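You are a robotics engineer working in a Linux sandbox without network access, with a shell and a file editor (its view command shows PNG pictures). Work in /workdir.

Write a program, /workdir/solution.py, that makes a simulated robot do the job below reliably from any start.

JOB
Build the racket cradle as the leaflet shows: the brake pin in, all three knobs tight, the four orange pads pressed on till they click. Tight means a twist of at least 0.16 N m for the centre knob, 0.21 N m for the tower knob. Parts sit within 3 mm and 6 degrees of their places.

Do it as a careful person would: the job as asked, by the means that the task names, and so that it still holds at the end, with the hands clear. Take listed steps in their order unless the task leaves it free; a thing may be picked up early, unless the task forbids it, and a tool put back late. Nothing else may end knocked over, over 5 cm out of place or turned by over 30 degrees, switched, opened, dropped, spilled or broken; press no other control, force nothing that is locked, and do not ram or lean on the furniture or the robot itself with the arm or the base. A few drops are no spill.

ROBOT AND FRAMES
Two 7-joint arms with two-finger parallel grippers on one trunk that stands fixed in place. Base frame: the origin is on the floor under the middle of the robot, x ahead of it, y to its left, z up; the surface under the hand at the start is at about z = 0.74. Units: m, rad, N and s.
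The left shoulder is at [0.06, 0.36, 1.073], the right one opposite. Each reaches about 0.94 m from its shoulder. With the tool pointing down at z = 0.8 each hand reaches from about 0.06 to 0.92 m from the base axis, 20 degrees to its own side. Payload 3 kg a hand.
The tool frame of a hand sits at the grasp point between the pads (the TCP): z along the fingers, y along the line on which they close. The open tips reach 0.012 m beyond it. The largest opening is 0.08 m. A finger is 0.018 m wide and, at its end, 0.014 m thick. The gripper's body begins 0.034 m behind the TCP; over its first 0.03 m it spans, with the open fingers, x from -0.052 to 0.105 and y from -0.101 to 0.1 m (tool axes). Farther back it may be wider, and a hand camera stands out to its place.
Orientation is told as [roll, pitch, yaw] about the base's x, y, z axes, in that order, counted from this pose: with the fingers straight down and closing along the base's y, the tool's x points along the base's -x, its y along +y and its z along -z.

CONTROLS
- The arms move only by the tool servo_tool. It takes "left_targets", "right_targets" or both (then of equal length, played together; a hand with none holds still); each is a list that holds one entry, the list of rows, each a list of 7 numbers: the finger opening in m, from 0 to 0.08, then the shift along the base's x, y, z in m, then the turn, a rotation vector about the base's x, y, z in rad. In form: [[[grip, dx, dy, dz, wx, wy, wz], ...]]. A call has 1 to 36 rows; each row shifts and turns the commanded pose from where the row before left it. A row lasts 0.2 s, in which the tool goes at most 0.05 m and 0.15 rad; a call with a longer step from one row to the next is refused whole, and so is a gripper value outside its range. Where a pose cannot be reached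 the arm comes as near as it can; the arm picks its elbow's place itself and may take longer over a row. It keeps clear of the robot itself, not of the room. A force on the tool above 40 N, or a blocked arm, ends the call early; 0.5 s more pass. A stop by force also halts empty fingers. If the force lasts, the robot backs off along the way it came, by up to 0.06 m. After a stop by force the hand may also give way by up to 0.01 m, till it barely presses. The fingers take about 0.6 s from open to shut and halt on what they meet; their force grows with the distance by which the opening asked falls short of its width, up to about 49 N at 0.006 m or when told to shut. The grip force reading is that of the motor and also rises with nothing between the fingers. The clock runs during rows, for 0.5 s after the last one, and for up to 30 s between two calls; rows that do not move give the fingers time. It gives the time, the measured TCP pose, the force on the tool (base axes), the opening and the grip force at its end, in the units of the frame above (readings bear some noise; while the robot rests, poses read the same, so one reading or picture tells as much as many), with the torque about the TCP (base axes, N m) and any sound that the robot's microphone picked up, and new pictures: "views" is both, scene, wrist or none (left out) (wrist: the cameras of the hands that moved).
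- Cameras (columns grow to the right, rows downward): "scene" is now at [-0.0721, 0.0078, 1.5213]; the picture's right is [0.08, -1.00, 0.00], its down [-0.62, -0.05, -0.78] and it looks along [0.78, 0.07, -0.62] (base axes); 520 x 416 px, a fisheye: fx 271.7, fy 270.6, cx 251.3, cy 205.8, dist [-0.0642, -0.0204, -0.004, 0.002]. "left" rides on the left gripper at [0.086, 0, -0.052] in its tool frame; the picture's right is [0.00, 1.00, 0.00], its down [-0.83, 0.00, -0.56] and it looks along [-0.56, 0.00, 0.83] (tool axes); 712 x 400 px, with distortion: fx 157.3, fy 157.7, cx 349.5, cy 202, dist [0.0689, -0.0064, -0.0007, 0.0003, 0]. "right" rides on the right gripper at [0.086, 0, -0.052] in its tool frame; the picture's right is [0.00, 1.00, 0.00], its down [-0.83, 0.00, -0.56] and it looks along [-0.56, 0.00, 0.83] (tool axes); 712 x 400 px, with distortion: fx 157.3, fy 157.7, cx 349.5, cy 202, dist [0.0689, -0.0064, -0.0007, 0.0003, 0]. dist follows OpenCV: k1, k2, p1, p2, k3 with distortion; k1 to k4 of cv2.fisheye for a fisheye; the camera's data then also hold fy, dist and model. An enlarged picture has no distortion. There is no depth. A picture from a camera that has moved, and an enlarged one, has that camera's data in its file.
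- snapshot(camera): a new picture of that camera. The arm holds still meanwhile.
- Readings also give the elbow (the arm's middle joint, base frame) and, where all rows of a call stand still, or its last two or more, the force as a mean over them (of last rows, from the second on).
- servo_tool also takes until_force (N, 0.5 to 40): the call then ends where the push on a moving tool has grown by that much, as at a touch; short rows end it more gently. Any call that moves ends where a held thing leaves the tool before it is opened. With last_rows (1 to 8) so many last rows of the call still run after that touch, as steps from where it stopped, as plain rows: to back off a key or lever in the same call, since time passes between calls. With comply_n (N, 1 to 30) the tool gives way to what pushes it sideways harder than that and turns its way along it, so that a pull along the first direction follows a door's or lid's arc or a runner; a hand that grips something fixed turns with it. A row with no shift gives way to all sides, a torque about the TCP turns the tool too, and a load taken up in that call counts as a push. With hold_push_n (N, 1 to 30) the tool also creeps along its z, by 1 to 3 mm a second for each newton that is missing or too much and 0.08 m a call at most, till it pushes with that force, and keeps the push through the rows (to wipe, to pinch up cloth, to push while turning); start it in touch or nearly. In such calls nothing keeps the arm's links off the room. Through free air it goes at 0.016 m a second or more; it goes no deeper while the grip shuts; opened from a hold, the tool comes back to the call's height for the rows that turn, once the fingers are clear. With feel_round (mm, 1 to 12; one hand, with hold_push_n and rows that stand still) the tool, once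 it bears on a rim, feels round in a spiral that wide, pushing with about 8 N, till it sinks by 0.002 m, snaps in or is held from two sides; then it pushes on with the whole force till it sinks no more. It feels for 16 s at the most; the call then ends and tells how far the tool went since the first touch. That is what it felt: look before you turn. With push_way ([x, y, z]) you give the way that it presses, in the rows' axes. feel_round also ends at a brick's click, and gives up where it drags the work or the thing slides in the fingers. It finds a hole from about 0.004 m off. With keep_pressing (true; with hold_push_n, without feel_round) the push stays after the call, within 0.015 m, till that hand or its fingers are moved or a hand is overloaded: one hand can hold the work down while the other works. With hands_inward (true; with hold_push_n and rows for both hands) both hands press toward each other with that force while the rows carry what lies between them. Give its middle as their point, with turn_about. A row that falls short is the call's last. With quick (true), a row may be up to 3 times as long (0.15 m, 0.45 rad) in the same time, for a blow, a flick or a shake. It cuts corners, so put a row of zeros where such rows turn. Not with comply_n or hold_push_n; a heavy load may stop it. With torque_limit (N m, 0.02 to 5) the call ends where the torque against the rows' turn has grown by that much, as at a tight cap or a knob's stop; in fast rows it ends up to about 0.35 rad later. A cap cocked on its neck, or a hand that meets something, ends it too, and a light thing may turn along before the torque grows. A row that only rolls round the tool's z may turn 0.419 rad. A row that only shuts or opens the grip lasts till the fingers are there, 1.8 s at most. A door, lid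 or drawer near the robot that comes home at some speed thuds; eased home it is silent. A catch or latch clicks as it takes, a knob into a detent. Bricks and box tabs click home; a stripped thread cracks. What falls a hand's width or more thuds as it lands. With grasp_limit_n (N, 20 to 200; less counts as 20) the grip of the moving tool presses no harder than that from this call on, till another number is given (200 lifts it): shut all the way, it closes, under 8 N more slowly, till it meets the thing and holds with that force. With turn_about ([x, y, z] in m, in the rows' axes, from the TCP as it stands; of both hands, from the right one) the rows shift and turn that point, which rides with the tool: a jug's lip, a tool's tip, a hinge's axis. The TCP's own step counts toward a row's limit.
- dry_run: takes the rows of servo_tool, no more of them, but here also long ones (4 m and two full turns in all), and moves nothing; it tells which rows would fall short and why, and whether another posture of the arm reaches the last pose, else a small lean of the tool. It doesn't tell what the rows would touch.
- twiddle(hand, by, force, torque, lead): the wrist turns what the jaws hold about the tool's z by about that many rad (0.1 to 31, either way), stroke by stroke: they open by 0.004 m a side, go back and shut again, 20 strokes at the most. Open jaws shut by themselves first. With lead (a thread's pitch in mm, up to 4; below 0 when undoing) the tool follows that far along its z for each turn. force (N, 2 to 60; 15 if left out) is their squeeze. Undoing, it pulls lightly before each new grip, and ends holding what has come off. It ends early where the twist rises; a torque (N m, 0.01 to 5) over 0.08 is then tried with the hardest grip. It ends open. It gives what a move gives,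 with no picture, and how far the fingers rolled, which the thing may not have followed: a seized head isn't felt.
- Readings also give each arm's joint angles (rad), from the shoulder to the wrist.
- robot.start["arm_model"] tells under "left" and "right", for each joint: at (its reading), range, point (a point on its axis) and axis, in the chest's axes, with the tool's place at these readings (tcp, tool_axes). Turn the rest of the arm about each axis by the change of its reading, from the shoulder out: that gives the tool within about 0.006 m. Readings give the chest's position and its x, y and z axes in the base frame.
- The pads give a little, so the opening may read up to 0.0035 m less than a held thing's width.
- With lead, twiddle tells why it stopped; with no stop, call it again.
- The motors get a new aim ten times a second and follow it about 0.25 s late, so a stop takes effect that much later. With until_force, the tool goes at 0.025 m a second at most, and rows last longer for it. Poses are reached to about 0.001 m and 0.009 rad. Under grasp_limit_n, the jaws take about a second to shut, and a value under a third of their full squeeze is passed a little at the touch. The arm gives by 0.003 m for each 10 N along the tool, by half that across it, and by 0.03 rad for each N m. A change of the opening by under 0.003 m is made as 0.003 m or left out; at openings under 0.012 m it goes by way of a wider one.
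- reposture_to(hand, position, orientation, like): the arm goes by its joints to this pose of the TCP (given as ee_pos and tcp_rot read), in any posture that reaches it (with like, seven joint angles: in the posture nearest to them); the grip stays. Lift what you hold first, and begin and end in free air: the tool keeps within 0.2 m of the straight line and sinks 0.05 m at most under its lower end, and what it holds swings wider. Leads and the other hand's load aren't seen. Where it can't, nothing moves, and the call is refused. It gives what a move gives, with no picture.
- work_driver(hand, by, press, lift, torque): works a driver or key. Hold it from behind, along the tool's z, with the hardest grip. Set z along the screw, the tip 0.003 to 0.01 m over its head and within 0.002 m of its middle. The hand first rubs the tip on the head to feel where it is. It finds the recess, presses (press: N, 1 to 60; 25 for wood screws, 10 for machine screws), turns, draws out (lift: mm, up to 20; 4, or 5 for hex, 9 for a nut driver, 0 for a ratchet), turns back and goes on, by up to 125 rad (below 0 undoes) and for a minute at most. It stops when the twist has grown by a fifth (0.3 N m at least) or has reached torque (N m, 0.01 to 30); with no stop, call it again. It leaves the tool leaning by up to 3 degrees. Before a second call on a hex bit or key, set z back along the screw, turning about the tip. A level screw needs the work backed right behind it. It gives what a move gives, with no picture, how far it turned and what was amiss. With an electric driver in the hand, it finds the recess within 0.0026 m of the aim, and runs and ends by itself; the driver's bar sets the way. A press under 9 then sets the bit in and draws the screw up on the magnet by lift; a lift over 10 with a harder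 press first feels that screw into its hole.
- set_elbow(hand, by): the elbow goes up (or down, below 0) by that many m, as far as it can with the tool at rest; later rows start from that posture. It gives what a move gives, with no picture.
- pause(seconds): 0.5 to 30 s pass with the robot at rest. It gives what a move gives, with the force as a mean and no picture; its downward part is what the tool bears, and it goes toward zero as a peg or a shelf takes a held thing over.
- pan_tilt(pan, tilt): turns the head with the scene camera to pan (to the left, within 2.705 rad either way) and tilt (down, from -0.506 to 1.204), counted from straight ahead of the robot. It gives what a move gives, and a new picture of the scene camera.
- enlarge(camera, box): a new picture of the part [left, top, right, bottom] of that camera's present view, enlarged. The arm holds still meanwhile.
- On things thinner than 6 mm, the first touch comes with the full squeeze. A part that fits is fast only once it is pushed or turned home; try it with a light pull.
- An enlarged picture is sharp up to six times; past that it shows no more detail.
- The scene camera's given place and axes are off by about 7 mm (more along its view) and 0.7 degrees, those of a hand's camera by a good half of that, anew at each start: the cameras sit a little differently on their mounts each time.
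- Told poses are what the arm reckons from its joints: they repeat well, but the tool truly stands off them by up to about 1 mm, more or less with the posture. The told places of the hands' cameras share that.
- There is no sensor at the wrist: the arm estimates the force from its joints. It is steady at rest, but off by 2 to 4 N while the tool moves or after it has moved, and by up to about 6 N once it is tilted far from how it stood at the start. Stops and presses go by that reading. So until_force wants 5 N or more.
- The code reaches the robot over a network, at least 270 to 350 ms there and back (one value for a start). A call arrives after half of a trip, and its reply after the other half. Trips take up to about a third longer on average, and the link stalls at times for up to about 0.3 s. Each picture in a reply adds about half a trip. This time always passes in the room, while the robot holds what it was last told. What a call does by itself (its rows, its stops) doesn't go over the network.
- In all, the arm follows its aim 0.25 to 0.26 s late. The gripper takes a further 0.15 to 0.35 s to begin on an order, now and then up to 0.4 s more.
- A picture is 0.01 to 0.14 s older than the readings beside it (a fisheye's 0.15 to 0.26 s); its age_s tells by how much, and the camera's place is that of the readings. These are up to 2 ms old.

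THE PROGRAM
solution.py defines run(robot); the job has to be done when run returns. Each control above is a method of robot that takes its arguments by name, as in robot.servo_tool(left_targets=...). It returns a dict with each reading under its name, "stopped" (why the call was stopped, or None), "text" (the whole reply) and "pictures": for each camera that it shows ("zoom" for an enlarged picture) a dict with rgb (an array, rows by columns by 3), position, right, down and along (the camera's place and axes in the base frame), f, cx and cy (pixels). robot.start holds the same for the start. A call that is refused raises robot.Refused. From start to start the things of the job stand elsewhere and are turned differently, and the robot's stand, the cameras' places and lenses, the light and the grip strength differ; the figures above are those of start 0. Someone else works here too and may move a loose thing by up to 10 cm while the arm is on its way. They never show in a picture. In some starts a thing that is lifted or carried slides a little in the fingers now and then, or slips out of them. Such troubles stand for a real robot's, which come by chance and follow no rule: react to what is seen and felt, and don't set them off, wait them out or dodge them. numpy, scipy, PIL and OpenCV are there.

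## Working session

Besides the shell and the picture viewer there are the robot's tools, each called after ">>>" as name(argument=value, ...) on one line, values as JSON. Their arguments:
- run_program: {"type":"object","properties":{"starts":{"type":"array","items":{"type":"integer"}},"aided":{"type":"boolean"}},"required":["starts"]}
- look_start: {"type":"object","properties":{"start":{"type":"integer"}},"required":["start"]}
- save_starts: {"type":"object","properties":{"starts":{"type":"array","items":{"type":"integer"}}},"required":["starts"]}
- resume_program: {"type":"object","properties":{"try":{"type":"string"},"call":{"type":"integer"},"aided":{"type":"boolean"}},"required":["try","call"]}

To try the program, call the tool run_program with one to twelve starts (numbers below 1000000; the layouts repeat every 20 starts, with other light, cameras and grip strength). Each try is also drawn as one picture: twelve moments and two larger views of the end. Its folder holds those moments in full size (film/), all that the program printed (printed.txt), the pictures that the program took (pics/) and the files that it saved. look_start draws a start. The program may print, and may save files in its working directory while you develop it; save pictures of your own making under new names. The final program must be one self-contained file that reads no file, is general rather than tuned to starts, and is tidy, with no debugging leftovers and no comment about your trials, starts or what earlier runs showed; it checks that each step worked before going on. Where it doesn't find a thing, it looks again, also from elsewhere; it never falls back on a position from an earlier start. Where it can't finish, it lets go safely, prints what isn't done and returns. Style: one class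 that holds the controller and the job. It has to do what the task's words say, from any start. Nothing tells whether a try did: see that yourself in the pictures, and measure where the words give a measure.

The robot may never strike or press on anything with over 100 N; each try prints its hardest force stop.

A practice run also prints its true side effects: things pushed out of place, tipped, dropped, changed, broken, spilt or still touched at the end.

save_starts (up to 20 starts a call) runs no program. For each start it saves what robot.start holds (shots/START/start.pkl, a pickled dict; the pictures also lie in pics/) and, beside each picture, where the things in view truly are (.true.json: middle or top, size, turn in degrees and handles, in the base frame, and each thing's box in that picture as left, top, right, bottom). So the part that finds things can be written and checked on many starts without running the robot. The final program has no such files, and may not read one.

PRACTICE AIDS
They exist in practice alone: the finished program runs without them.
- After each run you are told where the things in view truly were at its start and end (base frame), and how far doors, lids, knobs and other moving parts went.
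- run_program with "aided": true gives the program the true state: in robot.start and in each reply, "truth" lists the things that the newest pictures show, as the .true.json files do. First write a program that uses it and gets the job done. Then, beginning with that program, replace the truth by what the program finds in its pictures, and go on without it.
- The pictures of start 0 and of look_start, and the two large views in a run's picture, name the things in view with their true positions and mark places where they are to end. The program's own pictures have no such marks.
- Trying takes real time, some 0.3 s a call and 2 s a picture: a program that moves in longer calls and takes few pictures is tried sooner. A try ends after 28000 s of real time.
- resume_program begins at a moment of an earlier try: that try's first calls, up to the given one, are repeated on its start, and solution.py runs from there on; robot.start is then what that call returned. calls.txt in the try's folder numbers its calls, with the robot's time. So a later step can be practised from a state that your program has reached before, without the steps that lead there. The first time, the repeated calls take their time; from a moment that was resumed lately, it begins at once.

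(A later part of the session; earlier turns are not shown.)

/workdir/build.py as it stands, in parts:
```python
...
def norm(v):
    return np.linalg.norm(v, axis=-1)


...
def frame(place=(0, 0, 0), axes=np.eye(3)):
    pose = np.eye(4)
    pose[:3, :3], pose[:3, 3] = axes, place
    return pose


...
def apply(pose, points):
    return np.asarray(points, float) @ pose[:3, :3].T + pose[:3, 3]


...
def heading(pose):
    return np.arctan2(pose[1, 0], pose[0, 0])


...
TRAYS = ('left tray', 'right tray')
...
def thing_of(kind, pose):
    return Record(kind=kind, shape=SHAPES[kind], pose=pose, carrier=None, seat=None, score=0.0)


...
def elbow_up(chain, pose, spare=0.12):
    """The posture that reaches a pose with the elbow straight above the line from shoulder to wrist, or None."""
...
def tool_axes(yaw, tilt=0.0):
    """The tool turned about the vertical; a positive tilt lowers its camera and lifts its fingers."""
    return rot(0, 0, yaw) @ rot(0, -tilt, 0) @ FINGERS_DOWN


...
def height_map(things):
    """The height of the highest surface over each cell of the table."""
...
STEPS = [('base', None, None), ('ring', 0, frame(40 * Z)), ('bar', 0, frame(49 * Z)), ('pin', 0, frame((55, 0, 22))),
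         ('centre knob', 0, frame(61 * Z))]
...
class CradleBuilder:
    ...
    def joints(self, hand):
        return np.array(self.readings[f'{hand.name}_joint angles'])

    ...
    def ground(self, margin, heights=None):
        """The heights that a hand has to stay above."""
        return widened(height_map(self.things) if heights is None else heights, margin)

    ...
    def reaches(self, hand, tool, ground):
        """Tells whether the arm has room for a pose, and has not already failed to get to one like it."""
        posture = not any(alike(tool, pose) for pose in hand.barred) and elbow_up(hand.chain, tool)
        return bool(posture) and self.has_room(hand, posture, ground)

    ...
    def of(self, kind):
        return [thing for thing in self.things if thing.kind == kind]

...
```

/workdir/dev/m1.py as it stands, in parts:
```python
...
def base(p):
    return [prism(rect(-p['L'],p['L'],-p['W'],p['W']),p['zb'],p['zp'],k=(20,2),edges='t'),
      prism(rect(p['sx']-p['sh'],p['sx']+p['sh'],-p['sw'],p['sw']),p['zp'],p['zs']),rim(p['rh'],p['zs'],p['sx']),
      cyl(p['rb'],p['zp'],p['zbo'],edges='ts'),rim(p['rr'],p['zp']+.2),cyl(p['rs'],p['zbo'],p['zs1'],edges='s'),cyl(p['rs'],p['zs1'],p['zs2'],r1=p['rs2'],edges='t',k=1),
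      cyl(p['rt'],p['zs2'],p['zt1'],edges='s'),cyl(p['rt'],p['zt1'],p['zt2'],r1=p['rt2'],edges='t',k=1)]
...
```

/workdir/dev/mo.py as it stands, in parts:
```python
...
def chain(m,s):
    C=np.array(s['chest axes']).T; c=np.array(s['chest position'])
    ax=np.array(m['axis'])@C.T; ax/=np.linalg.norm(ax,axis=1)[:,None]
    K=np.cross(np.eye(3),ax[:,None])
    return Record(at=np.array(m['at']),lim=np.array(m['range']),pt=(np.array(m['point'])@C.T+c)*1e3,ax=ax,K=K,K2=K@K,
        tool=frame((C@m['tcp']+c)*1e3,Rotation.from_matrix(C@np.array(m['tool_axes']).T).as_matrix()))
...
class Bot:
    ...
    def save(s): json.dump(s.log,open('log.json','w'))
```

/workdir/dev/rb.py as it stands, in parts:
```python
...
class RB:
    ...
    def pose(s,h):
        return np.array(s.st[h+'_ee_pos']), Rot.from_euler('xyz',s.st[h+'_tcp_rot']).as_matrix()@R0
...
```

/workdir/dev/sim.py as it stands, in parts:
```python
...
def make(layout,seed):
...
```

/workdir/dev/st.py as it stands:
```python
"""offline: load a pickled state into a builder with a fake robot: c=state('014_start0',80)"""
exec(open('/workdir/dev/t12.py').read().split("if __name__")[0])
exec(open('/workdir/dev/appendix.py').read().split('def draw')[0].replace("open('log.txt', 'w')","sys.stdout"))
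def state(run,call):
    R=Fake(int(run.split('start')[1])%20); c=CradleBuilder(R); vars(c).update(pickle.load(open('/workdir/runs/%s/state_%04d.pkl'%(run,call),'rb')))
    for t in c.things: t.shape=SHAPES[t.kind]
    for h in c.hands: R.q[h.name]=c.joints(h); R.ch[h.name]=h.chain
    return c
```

```bash
cd /workdir; sed -n 650,700p runs/027_start1/log.txt | cut -c1-220; sed -n 750,771p runs/027_start1/log.txt | cut -c1-220; grep "bounds\|found.*tray\|found.*base" runs/027_start1/log.txt | cut -c1-150
```

```text
  === STEP 8 support resume at call 295 cpu 50
  > clear_site
  > fetch support bar(578.5 128.0 788.9 | yaw 130.3 lean 0.1) s0.85 (160.0 0.0 72.0 | yaw 0.0 lean 0.0)
    > search support
    > inspect left support(544.1 497.8 747.6 | yaw -91.3 lean 0.2) s0.76
      #296 t772 servo_t l 10  (525.2 445.6 928.1 | yaw -134.6 slant 0.2) w53.6 F[1, -1, 1] Tz-0.03 q3 0.05 ey375  
      #297 t775 servo_t l 3  (526.4 447.4 873.2 | yaw -135.1 slant 0.3) w53.6 F[0, -3, 0] Tz0.09 q3 0.04 ey385  
      #298 picture 74 fetch/inspect
      > notice rec [support]
      #299 t778 servo_t l 8  (522.9 446.6 873.0 | yaw -74.7 slant 0.3) w53.6 F[1, 0, 1] Tz0.06 q3 -0.04 ey381  
      #300 picture 75 fetch/inspect
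    < inspect support(544.3 498.6 748.2 | yaw -91.3 lean 0.5) s0.77 support(544.3 498.6 748.2 | yaw -91.3 lean 0.5) s0.77 cpu 1.1
    > take support(544.3 498.6 748.2 | yaw -91.3 lean 0.5) s0.77 plan[left c1.01 take(545.2 548.4 790.4 | yaw 88.7 slant 0.5) w17 o31 early0.0 seat(474.9 250.2 860.7 | yaw 130.3 lean 0.1)]
      > grip support(544.3 498.6 748.2 | yaw -91.3 lean 0.5) s0.77 plan[left c1.01 take(545.2 548.4 790.4 | yaw 88.7 slant 0.5) w17 o31 early0.0 seat(474.9 250.2 860.7 | yaw 130.3 lean 0.1)]
        #301 t784 repostu l 0  (545.0 548.3 845.6 | yaw 88.7 slant 0.5) w53.6 F[1, -2, 1] Tz0.11 q3 0.01 ey424  
        #302 t785 servo_t l 1  (544.9 548.4 845.6 | yaw 88.6 slant 0.5) w30.7 F[2, -2, 1] Tz0.11 q3 0.01 ey424  
        #303 picture 76 fetch/take/grip
        #304 t789 servo_t l 10 {'until_force': 7.0} (545.0 548.9 800.8 | yaw 88.6 slant 0.5) w30.7 F[0, -1, 3] Tz0.01 q3 0.00 ey434  
        #305 t790 servo_t l 5 {'until_force': 7.0} (545.1 547.8 789.9 | yaw 88.6 slant 0.5) w30.7 F[1, -1, 2] Tz0.11 q3 0.00 ey436  
        #306 t792 servo_t l 1 {'grasp_limit_n': 200} (545.1 548.0 789.9 | yaw 88.6 slant 0.3) w18.0 F[1, -1, 2] Tz0.15 q3 0.01 ey438  
      > gauge_grasp left
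        > measure_grasp left
          #307 picture 77 fetch/take/gauge_grasp/measure_grasp
          TRUE support (544, 517, 775) y-91 t0
        < measure_grasp  (544.5 498.3 748.5 | yaw -91.3 lean 0.1) in tool [49.66 -0.36 41.46] [ -0.2   0.3 179.9] 
      < gauge_grasp  bias [ 0.24  0.01 -0.28] in tool [49.41 -0.37 41.74] 
      #308 t794 servo_t l 5 {'until_force': 14} (544.6 548.0 804.4 | yaw 88.6 slant 0.3) w18.0 F[1, -1, 0] Tz0.00 q3 0.01 ey434  
    < take  support(544.1 498.6 748.2 | yaw -91.4 lean 0.4) s0.77 
  < fetch plan[left c1.01 take(545.2 548.4 790.4 | yaw 88.7 slant 0.5) w17 o31 early0.0 seat(474.9 250.2 860.7 | yaw 130.3 lean 0.1)] cpu 1.5
  > insert left bar(578.5 128.0 788.9 | yaw 130.3 lean 0.1) s0.85 (160.0 0.0 72.0 | yaw 0.0 lean 0.0)
    > aim_at left bar(578.5 128.0 788.9 | yaw 130.3 lean 0.1) s0.85 [474.9, 250.2, 889.7] (507.2 212.7 956.4 | yaw -49.8 slant 0.2)
      #309 t797 servo_t l 6  (544.8 547.7 939.7 | yaw 88.6 slant 0.5) w0.0 F[-1, -1, 2] Tz0.07 q3 -0.01 ey401 stopped in row 6 (left hand): the held thing left the tool heard: thud
      #310 t798 servo_t l 1  (544.9 547.8 939.6 | yaw 88.6 slant 0.5) w31.0 F[-1, -1, 2] Tz0.09 q3 -0.01 ey401  
      ! RuntimeError the support slipped out of the fingers
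    ! RuntimeError the support slipped out of the fingers
  > recover
  > clear_site
  > fetch support bar(578.5 128.0 788.9 | yaw 130.3 lean 0.1) s0.85 (160.0 0.0 72.0 | yaw 0.0 lean 0.0)
    > search support
      > overlook [544.8, 547.7, 939.7] [-70, 0, 340] [support]
        #311 t801 servo_t l 6  (536.3 607.8 1038.6 | yaw 45.0 slant 0.2) w31.0 F[0, -2, 0] Tz0.05 q3 -0.05 ey398  
        #312 picture 78 fetch/search/overlook
        TRUE support (575, 754, 752) y114 t95
        > notice rec [support]
      < overlook rec 
    > inspect left support(542.8 393.1 747.6 | yaw -91.2 lean 0.2) s0.76
      #313 t805 servo_t l 5  (594.8 468.2 872.3 | yaw 15.3 slant 0.1) w31.0 F[1, -2, 1] Tz0.08 q3 0.09 ey402  
      #314 picture 79 fetch/inspect
      > notice rec [support]
      #315 t808 servo_t l 8  (598.2 463.8 873.9 | yaw 75.0 slant 0.2) w31.0 F[1, -1, 2] Tz0.06 q3 -0.07 ey386  
      #316 picture 80 fetch/inspect
  === STEP 9 support resume at call 335 cpu 56
  > clear_site
  > fetch support bar(578.8 128.4 788.9 | yaw 130.1 lean 0.1) s0.85 (-160.0 0.0 72.0 | yaw 180.0 lean 0.0)
    > search support
    > inspect left support(544.2 764.0 753.2 | yaw 114.2 lean 94.3) s0.69
      #336 t846 servo_t l 12  (630.6 671.2 934.9 | yaw -89.8 slant 16.8) w31.0 F[-1, -1, 0] Tz0.08 q3 -0.22 ey428  
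      #337 t848 servo_t l 5  (630.1 672.9 827.0 | yaw -90.2 slant 17.3) w31.0 F[0, -1, 2] Tz0.01 q3 -0.22 ey442  
      #338 picture 86 fetch/inspect
      > notice rec [support]
      #339 t850 servo_t l 2  (568.3 663.9 849.5 | yaw -90.2 slant 17.3) w31.0 F[0, -2, 2] Tz0.11 q3 -0.26 ey433  
      #340 t852 servo_t l 6  (568.9 663.7 849.6 | yaw -44.9 slant 0.0) w31.0 F[1, -1, 1] Tz-0.03 q3 -0.16 ey452  
      #341 picture 87 fetch/inspect
    < inspect support(543.1 763.2 754.2 | yaw 114.3 lean 95.3) s0.76 support(543.1 763.2 754.7 | yaw 114.3 lean 94.7) s0.74 cpu 1.3
    > rearrange support(543.1 763.2 754.2 | yaw 114.3 lean 95.3) s0.76 arr(1, 4, 4)
      > stopover support(543.1 763.2 754.2 | yaw 114.3 lean 95.3) s0.76 fn
      > hindrances support(543.1 763.2 754.2 | yaw 114.3 lean 95.3) s0.76
      < hindrances [] 
      > put_aside support(543.1 763.2 754.2 | yaw 114.3 lean 95.3) s0.76 [575.8, 755.5, 751.7]
        > stopover support(543.1 763.2 754.2 | yaw 114.3 lean 95.3) s0.76 fn [575.8, 755.5, 751.7]
      < put_aside False 
      ! RuntimeError no way is found to take the support
    ! RuntimeError no way is found to take the support
bounds [[440.0, -544.0], [1100.0, 786.0]]
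  found base(580.0 130.7 740.0 | yaw 129.0 lean 0.0) s0.65
  found left tray(666.4 462.7 740.0 | yaw -1.2 lean 0.0) s0.61
  found right tray(649.9 -204.7 740.0 | yaw 0.1 lean 0.0) s0.51
```

```bash
cd /workdir; ls runs/027_start1/pics | tail -3; cat dev/show.py | head -30
```

```text
417_zoom.png
419_zoom.json
419_zoom.png
"""show.py run n1 n2 ... [raw] : overlays of the program's belief after each of these pictures -> /tmp/a.png"""
import sys,pickle
exec(open('/workdir/dev/vis.py').read())
def shot(run,n):
    d=glob.glob('/workdir/runs/'+run)[0]; S=pickle.load(open(d+'/shots.pkl','rb')); F=sorted(glob.glob(d+'/pics/*zoom.png'),key=lambda f:int(f.split('/')[-1].split('_')[0]))
    F=F[len(F)-len(S):] if len(F)>len(S) else F
    e=S[n]; v=view_of(picture(F[n]),e['mount']); v.e=e; v.masks=colour_masks(v,e['tint'])
    v.screens=[Record(kind='hand',shape=hand_shape(e['width']),pose=e['tool'])]
    v.things=[]
    for k,p,s,c in e['things']:
        t=thing_of(k,p); t.score=s; t.carrier=c or None; v.things.append(t)
    v.held=[thing_of(k,p) for k,p in e['held']]
    return v
if __name__=='__main__':
    run=sys.argv[1]; ims=[]; ns=[a for a in sys.argv[2:] if a[0].isdigit()]
    ns=[i for a in ns for i in (range(int(a.split('-')[0]),int(a.split('-')[1])+1) if '-' in a else [int(a)])]
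    for n in ns:
        v=shot(run,n); im=overlay(v,[] if 'raw' in sys.argv else v.things+v.held,scale=2 if len(ns)==1 else 1,label='label' in sys.argv)
        for c,w in (((0,0,0),3),((255,255,255),1)): cv2.putText(im,'%d %s'%(n,v.e['tag']),(4,14),0,.5,c,w)
        ims.append(im)
    grid(ims,'/tmp/a.png',cols=1 if len(ns)==1 else 2 if len(ns)<7 else 3,scale=1 if len(ns)<7 else .7)
```

```bash
cd /workdir; export OMP_NUM_THREADS=1 OPENBLAS_NUM_THREADS=1; python dev/show.py 027_start1 78 86 87 1 raw
```

```text
(no output)
```

View /tmp/a.png

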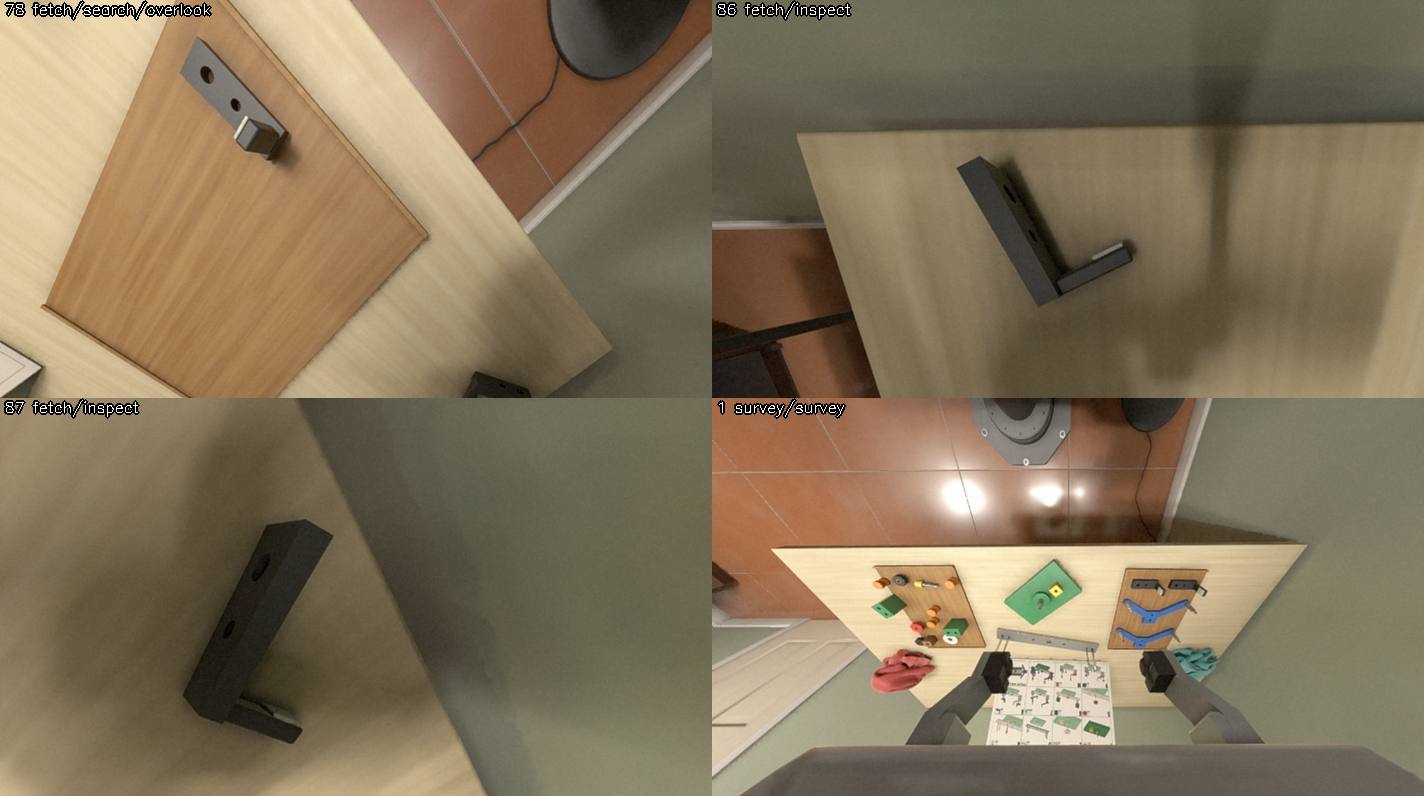

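```bash
cd /workdir; export OMP_NUM_THREADS=1 OPENBLAS_NUM_THREADS=1; cat > /tmp/t1.py <<'E'
import sys; sys.argv=['x']
__name__='x'
exec(open('/workdir/dev/sim.py').read())
for L in range(20):
    c=make(L,0); cr=[c.base]
    for k,car,seat in STEPS[1:]: cr.append(thing_of(k,cr[car].pose@seat))
    d=lambda k:[[int(norm((t.pose[:3,3]-h.chain.points[1])[:2])) for h in c.hands] for t in cr if t.kind==k]
    b=c.base.pose; lt,rt=[c.of(k)[0].pose for k in TRAYS]
    print(L,'base',b[:2,3].round().astype(int),int(np.degrees(heading(b))),'edge',int(b[0,3]-c.bounds[0,0]),'trays',int(lt[1,3]-b[1,3]),int(rt[1,3]-b[1,3]),'bar',int(c.of('bar')[0].pose[0,3]-b[0,3]),'tower',d('tower knob'),'padmax',max(min(x) for x in d('pad')),'padmin',min(d('pad'),key=min))
c=make(0,0); g=c.ground(2,height_map([]))
for h in c.hands:
  for z in (898,935,970):
    for az in (-60,-30,0):
        a=np.radians(az)*(1 if h is c.left else -1); ok=[]
        for r in range(150,830,10):
            p=np.r_[h.chain.points[1,:2]+r*np.array([np.cos(a),np.sin(a)]),z]
            n=sum(c.reaches(h,frame(p,tool_axes(y)),g) for y in np.arange(12)*np.pi/6)
            ok.append((r,n))
        rs=[r for r,n in ok if n>=6]; print(h.name,z,az,min(rs),max(rs))
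E
python /tmp/t1.py
```

```text
0 base [436 152] 160 edge 148 trays 266 -407 bar 230 tower [[272, 609], [587, 697]] padmax 540 padmin [330, 702]
1 base [577 127] 129 edge 137 trays 335 -331 bar 198 tower [[429, 737], [714, 718]] padmax 691 padmin [446, 635]
2 base [549 130] 169 edge 158 trays 312 -379 bar 172 tower [[387, 616], [696, 792]] padmax 656 padmin [432, 724]
3 base [670 172] -93 edge 228 trays 281 -378 bar 138 tower [[694, 707], [619, 928]] padmax 749 padmin [534, 821]
4 base [441 172] -149 edge 151 trays 280 -427 bar 214 tower [[363, 512], [529, 803]] padmax 550 padmin [301, 615]
5 base [427 144] 128 edge 136 trays 316 -348 bar 212 tower [[283, 684], [577, 599]] padmax 547 padmin [310, 575]
6 base [481 206] -108 edge 137 trays 275 -411 bar 210 tower [[481, 556], [470, 858]] padmax 547 padmin [367, 774]
7 base [566  22] -67 edge 131 trays 416 -277 bar 202 tower [[746, 612], [484, 692]] padmax 704 padmin [481, 583]
8 base [463   6] 14 edge 167 trays 449 -262 bar 169 tower [[639, 690], [466, 409]] padmax 599 padmin [411, 517]
9 base [518  30] -90 edge 129 trays 417 -234 bar 208 tower [[669, 511], [490, 716]] padmax 620 padmin [439, 610]
10 base [431  83] -116 edge 144 trays 391 -289 bar 195 tower [[515, 424], [462, 734]] padmax 544 padmin [367, 657]
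11 base [597 182] -44 edge 157 trays 283 -386 bar 215 tower [[712, 781], [426, 778]] padmax 689 padmin [444, 679]
12 base [623  70] 26 edge 188 trays 421 -274 bar 184 tower [[740, 866], [553, 552]] padmax 760 padmin [507, 642]
13 base [706  60] -107 edge 168 trays 390 -265 bar 186 tower [[748, 654], [711, 900]] padmax 795 padmin [618, 798]
14 base [615 221] -28 edge 129 trays 289 -375 bar 224 tower [[728, 860], [418, 775]] padmax 687 padmin [464, 695]
15 base [524 221] -98 edge 143 trays 322 -375 bar 195 tower [[532, 611], [487, 885]] padmax 591 padmin [391, 788]
16 base [645 141] -61 edge 211 trays 396 -295 bar 172 tower [[753, 753], [514, 817]] padmax 753 padmin [496, 711]
17 base [414   1] 113 edge 171 trays 281 -405 bar 179 tower [[359, 584], [656, 470]] padmax 565 padmin [388, 473]
18 base [568 168] 19 edge 131 trays 293 -373 bar 204 tower [[673, 878], [432, 594]] padmax 671 padmin [414, 699]
19 base [551 199] 94 edge 206 trays 336 -354 bar 164 tower [[476, 862], [597, 643]] padmax 636 padmin [401, 755]
left 898 -60 340 800
left 898 -30 340 800
left 898 0 340 800
left 935 -60 340 800
left 935 -30 340 800
left 935 0 340 800
left 970 -60 320 790
left 970 -30 320 790
left 970 0 320 790
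right 898 -60 340 800
right 898 -30 340 800
right 898 0 340 800
right 935 -60 340 800
right 935 -30 340 800
right 935 0 340 800
right 970 -60 320 790
right 970 -30 320 790
right 970 0 320 790
```

```bash
cd /workdir; ls runs/027_start18/film | tr '\n' ' '; python - <<'E'
from PIL import Image
import glob
f=sorted(glob.glob('/workdir/runs/027_start18/film/*'))
print([Image.open(x).size for x in f][:3])
ims=[Image.open(x).convert('RGB') for x in (f[1],f[4],f[6],f[9])]
w,h=ims[0].size
o=Image.new('RGB',(2*w,2*h))
for i,m in enumerate(ims): o.paste(m.resize((w,h)),(i%2*w,i//2*h))
o.thumbnail((1400,1100)); o.save('/tmp/a.png')
E
```

```text
00_0s.png 01_62s.png 02_118s.png 03_179s.png 04_284s.png 05_465s.png 06_714s.png 07_928s.png 08_1145s.png 09_1354s.png 10_1677s.png 11_2003s.png [(640, 400), (640, 400), (640, 400)]
```

View /tmp/a.png

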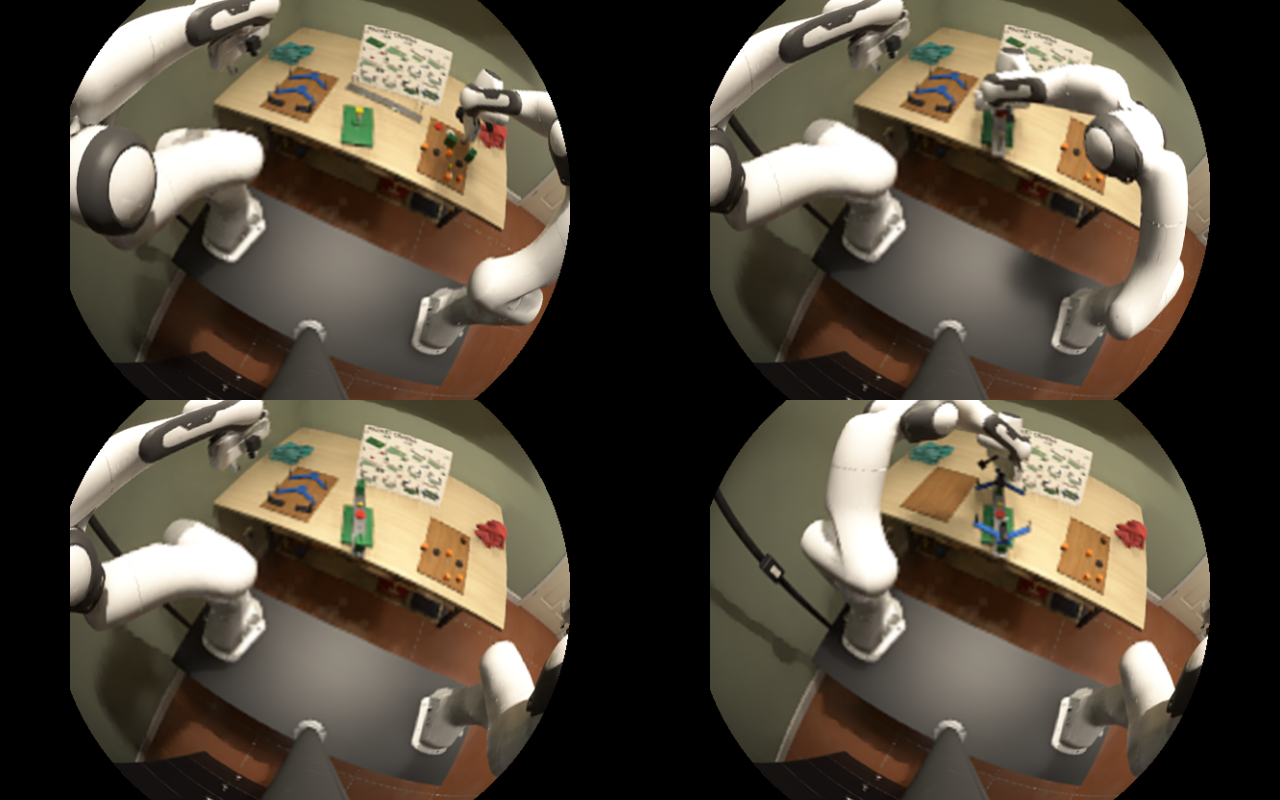

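```bash
cd /workdir; export OMP_NUM_THREADS=1 OPENBLAS_NUM_THREADS=1; grep -n "slant 5[0-9]" runs/027_start18/log.txt | grep "#" | cut -c1-200 | head; grep -n "=== STEP" runs/027_start18/log.txt | tail -6; grep -n "693\.\|leant" runs/027_start18/calls.txt | head -3 | cut -c1-200
```

```text
255:    #107 t223 servo_t r 4 {'until_force': 7.0} (619.2 177.6 853.3 | yaw 86.2 slant 59.9) w16.0 F[-1, 3, 2] Tz-0.11 q3 0.05 ey-182  
256:    #108 t226 servo_t r 19 {'until_force': 7.0} (619.6 178.0 848.3 | yaw 86.2 slant 59.9) w16.0 F[0, 2, 3] Tz-0.04 q3 0.06 ey-181 stopped in row 7 (right hand): TOUCH 
257:    #109 t233 servo_t r 2 {'hold_push_n': 8, 'feel_round': 4, 'push_way': [0, 0, -1]} (620.6 176.6 814.1 | yaw 86.5 slant 59.6) w15.8 F[-2, 4, 4] Tz-0.15 q3 0.07 ey-178 stopped in row 2 (right han
259:      #110 t234 servo_t r 1  (621.0 176.3 814.0 | yaw 86.5 slant 59.6) w31.9 F[-1, 4, 5] Tz-0.15 q3 0.07 ey-178  
260:      #111 t236 servo_t r 2  (620.1 176.9 833.0 | yaw 86.5 slant 59.5) w31.9 F[2, 2, 0] Tz0.01 q3 0.07 ey-181  
265:      #112 t237 servo_t r 1  (620.4 176.9 850.0 | yaw 86.5 slant 59.6) w31.9 F[-1, 4, 0] Tz-0.16 q3 0.07 ey-183  
897:        #402 t1015 servo_t r 17  (687.3 -117.7 883.1 | yaw 90.4 slant 56.2) w68.9 F[-2, -1, 2] Tz0.14 q3 0.13 ey-198  
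898:        #403 t1016 servo_t r 4  (686.4 -117.7 793.1 | yaw 90.4 slant 56.2) w68.9 F[-2, -1, 1] Tz0.06 q3 0.11 ey-190  
904:          #405 t1019 servo_t r 5 {'until_force': 7.0} (693.1 -122.0 781.6 | yaw 89.5 slant 57.2) w68.9 F[-3, -1, 1] Tz0.06 q3 0.09 ey-188  the right wrist leant on something, up to 31 N | hardest 
905:          #406 t1020 servo_t r 14 {'until_force': 6} (695.2 -121.3 782.1 | yaw 89.5 slant 57.0) w68.9 F[-1, -1, 0] Tz-0.11 q3 0.09 ey-188 stopped in row 3 (right hand): the arm was blocked (forear
998:  === STEP 10 tower knob resume at call 442 cpu 93
1124:  === STEP 11 tower knob resume at call 517 cpu 97
1250:  === STEP 12 pad resume at call 591 cpu 102
1364:  === STEP 13 pad resume at call 639 cpu 107
1438:  === STEP 14 pad resume at call 672 cpu 110
1515:  === STEP 15 pad resume at call 704 cpu 113
```

```bash
cd /workdir; export OMP_NUM_THREADS=1 OPENBLAS_NUM_THREADS=1; sed -n 904,907p runs/027_start18/log.txt | cut -c100-420; ls runs/027_start18/state* | tr '\n' ' ' | sed 's/runs.027_start18.state_//g'; cat > /tmp/t2.py <<'E'
import sys; sys.argv=['x']
exec(open('/workdir/dev/st.py').read())
import glob
c=state('027_start18',442)
for h in c.hands: print(h.name,np.round(h.chain.axes,2).tolist(),np.round(h.chain.points).tolist())
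h=c.right
for tilt in (1,-1):
    T=frame((693.1,-122,781.6),tool_axes(np.radians(89.5),tilt*np.radians(57.2)))
    p=elbow_up(h.chain,T,0.02)
    if p is None or p.points[6][1]<-122: continue
    print(tilt,p.joints.round(2),p.points[3:].round().tolist(),p.axes[5].round(2))
    pts=np.vstack([apply(t.pose,t.shape.skin) for t in c.things if t.carrier and t.kind in('arm','block','bar','centre knob')])
    elbow,wrist=p.points[3],p.points[5]
    for s in (0,40,80,-40,-80):
        for sh in (0,.2,.4):
            m=wrist+s*p.axes[5]+sh*(elbow-wrist); d=norm(pts-m); print(s,sh,m.round(),d.min().round(),pts[d.argmin()].round(), end=' | ')
        print()
E
python /tmp/t2.py
```

```text
8.9 F[-3, -1, 1] Tz0.06 q3 0.09 ey-188  the right wrist leant on something, up to 31 N | hardest press of base, trunk or arm so far: 31 N
.9 F[-1, -1, 0] Tz-0.11 q3 0.09 ey-188 stopped in row 3 (right hand): the arm was blocked (forearm on something outside) the right wrist leant on something, up to 34 N | hardest press of base, trunk or arm so far: 33 N

0.05 q3 0.09 ey-188  the right wrist leant on something, up to 11 N | hardest press of base, trunk or arm so far: 33 N
0038.pkl 0063.pkl 0088.pkl 0114.pkl 0187.pkl 0236.pkl 0261.pkl 0286.pkl 0310.pkl 0337.pkl 0442.pkl 0517.pkl 0591.pkl 0639.pkl 0672.pkl 0704.pkl left [[0.0, 0.0, -1.0], [-0.02, 1.0, 0.0], [0.34, 0.01, -0.94], [0.06, 1.0, 0.03], [-0.88, 0.04, 0.48], [0.04, 1.0, -0.0], [0.0, 0.0, 1.0]] [[60.0, 360.0, 1073.0], [60.0, 360.0, 1073.0], [-46.0, 358.0, 1370.0], [31.0, 353.0, 1398.0], [408.0, 334.0, 1287.0], [408.0, 334.0, 1287.0], [496.0, 330.0, 1180.0]]
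right [[0.0, 0.0, 1.0], [-0.31, 0.95, 0.0], [-0.15, -0.05, 0.99], [-0.4, 0.92, -0.02], [0.75, 0.32, -0.59], [-0.39, 0.92, 0.0], [-0.0, 0.0, -1.0]] [[60.0, -360.0, 1073.0], [60.0, -360.0, 1073.0], [13.0, -375.0, 1385.0], [87.0, -343.0, 1398.0], [417.0, -201.0, 1239.0], [417.0, -201.0, 1239.0], [498.0, -166.0, 1132.0]]
-1 [ 0.58  1.23  0.    0.95 -0.78  1.64 -0.75] [[332.0, -181.0, 1101.0], [634.0, 17.0, 948.0], [634.0, 17.0, 948.0], [694.0, -38.0, 836.0]] [-0.73  0.38 -0.57]
0 0 [634.  17. 948.] 118.0 [686. 115. 905.] | 0 0.2 [574. -22. 979.] 119.0 [518.  51. 903.] | 0 0.4 [ 513.  -62. 1009.] 155.0 [516.  51. 903.] | 
40 0 [605.  33. 925.] 90.0 [520.  53. 903.] | 40 0.2 [545.  -7. 956.] 83.0 [518.  51. 903.] | 40 0.4 [484. -47. 986.] 132.0 [516.  51. 903.] | 
80 0 [576.  48. 902.] 56.0 [520.  53. 903.] | 80 0.2 [515.   8. 933.] 52.0 [516.  51. 903.] | 80 0.4 [455. -32. 963.] 119.0 [514.  52. 903.] | 
-40 0 [663.   2. 971.] 132.0 [686. 115. 905.] | -40 0.2 [ 603.  -37. 1001.] 157.0 [518.  51. 903.] | -40 0.4 [ 542.  -77. 1032.] 183.0 [518.  52. 904.] | 
-80 0 [692. -13. 994.] 155.0 [686. 115. 905.] | -80 0.2 [ 632.  -52. 1024.] 196.0 [518.  51. 903.] | -80 0.4 [ 572.  -92. 1055.] 215.0 [518.  52. 904.] | 
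```

```bash
cd /workdir; python - <<'E'
from PIL import Image
import glob
f=sorted(glob.glob('/workdir/runs/027_start18/film/*'))+sorted(glob.glob('/workdir/runs/027_start10/film/*'))
ims=[Image.open(x).convert('RGB').crop((70,0,470,200)).resize((700,350),Image.LANCZOS) for x in (f[0],f[3],f[9],f[19])]
o=Image.new('RGB',(1400,700))
for i,m in enumerate(ims): o.paste(m,(i%2*700,i//2*350))
o.save('/tmp/a.png')
E
```

```text
(no output)
```

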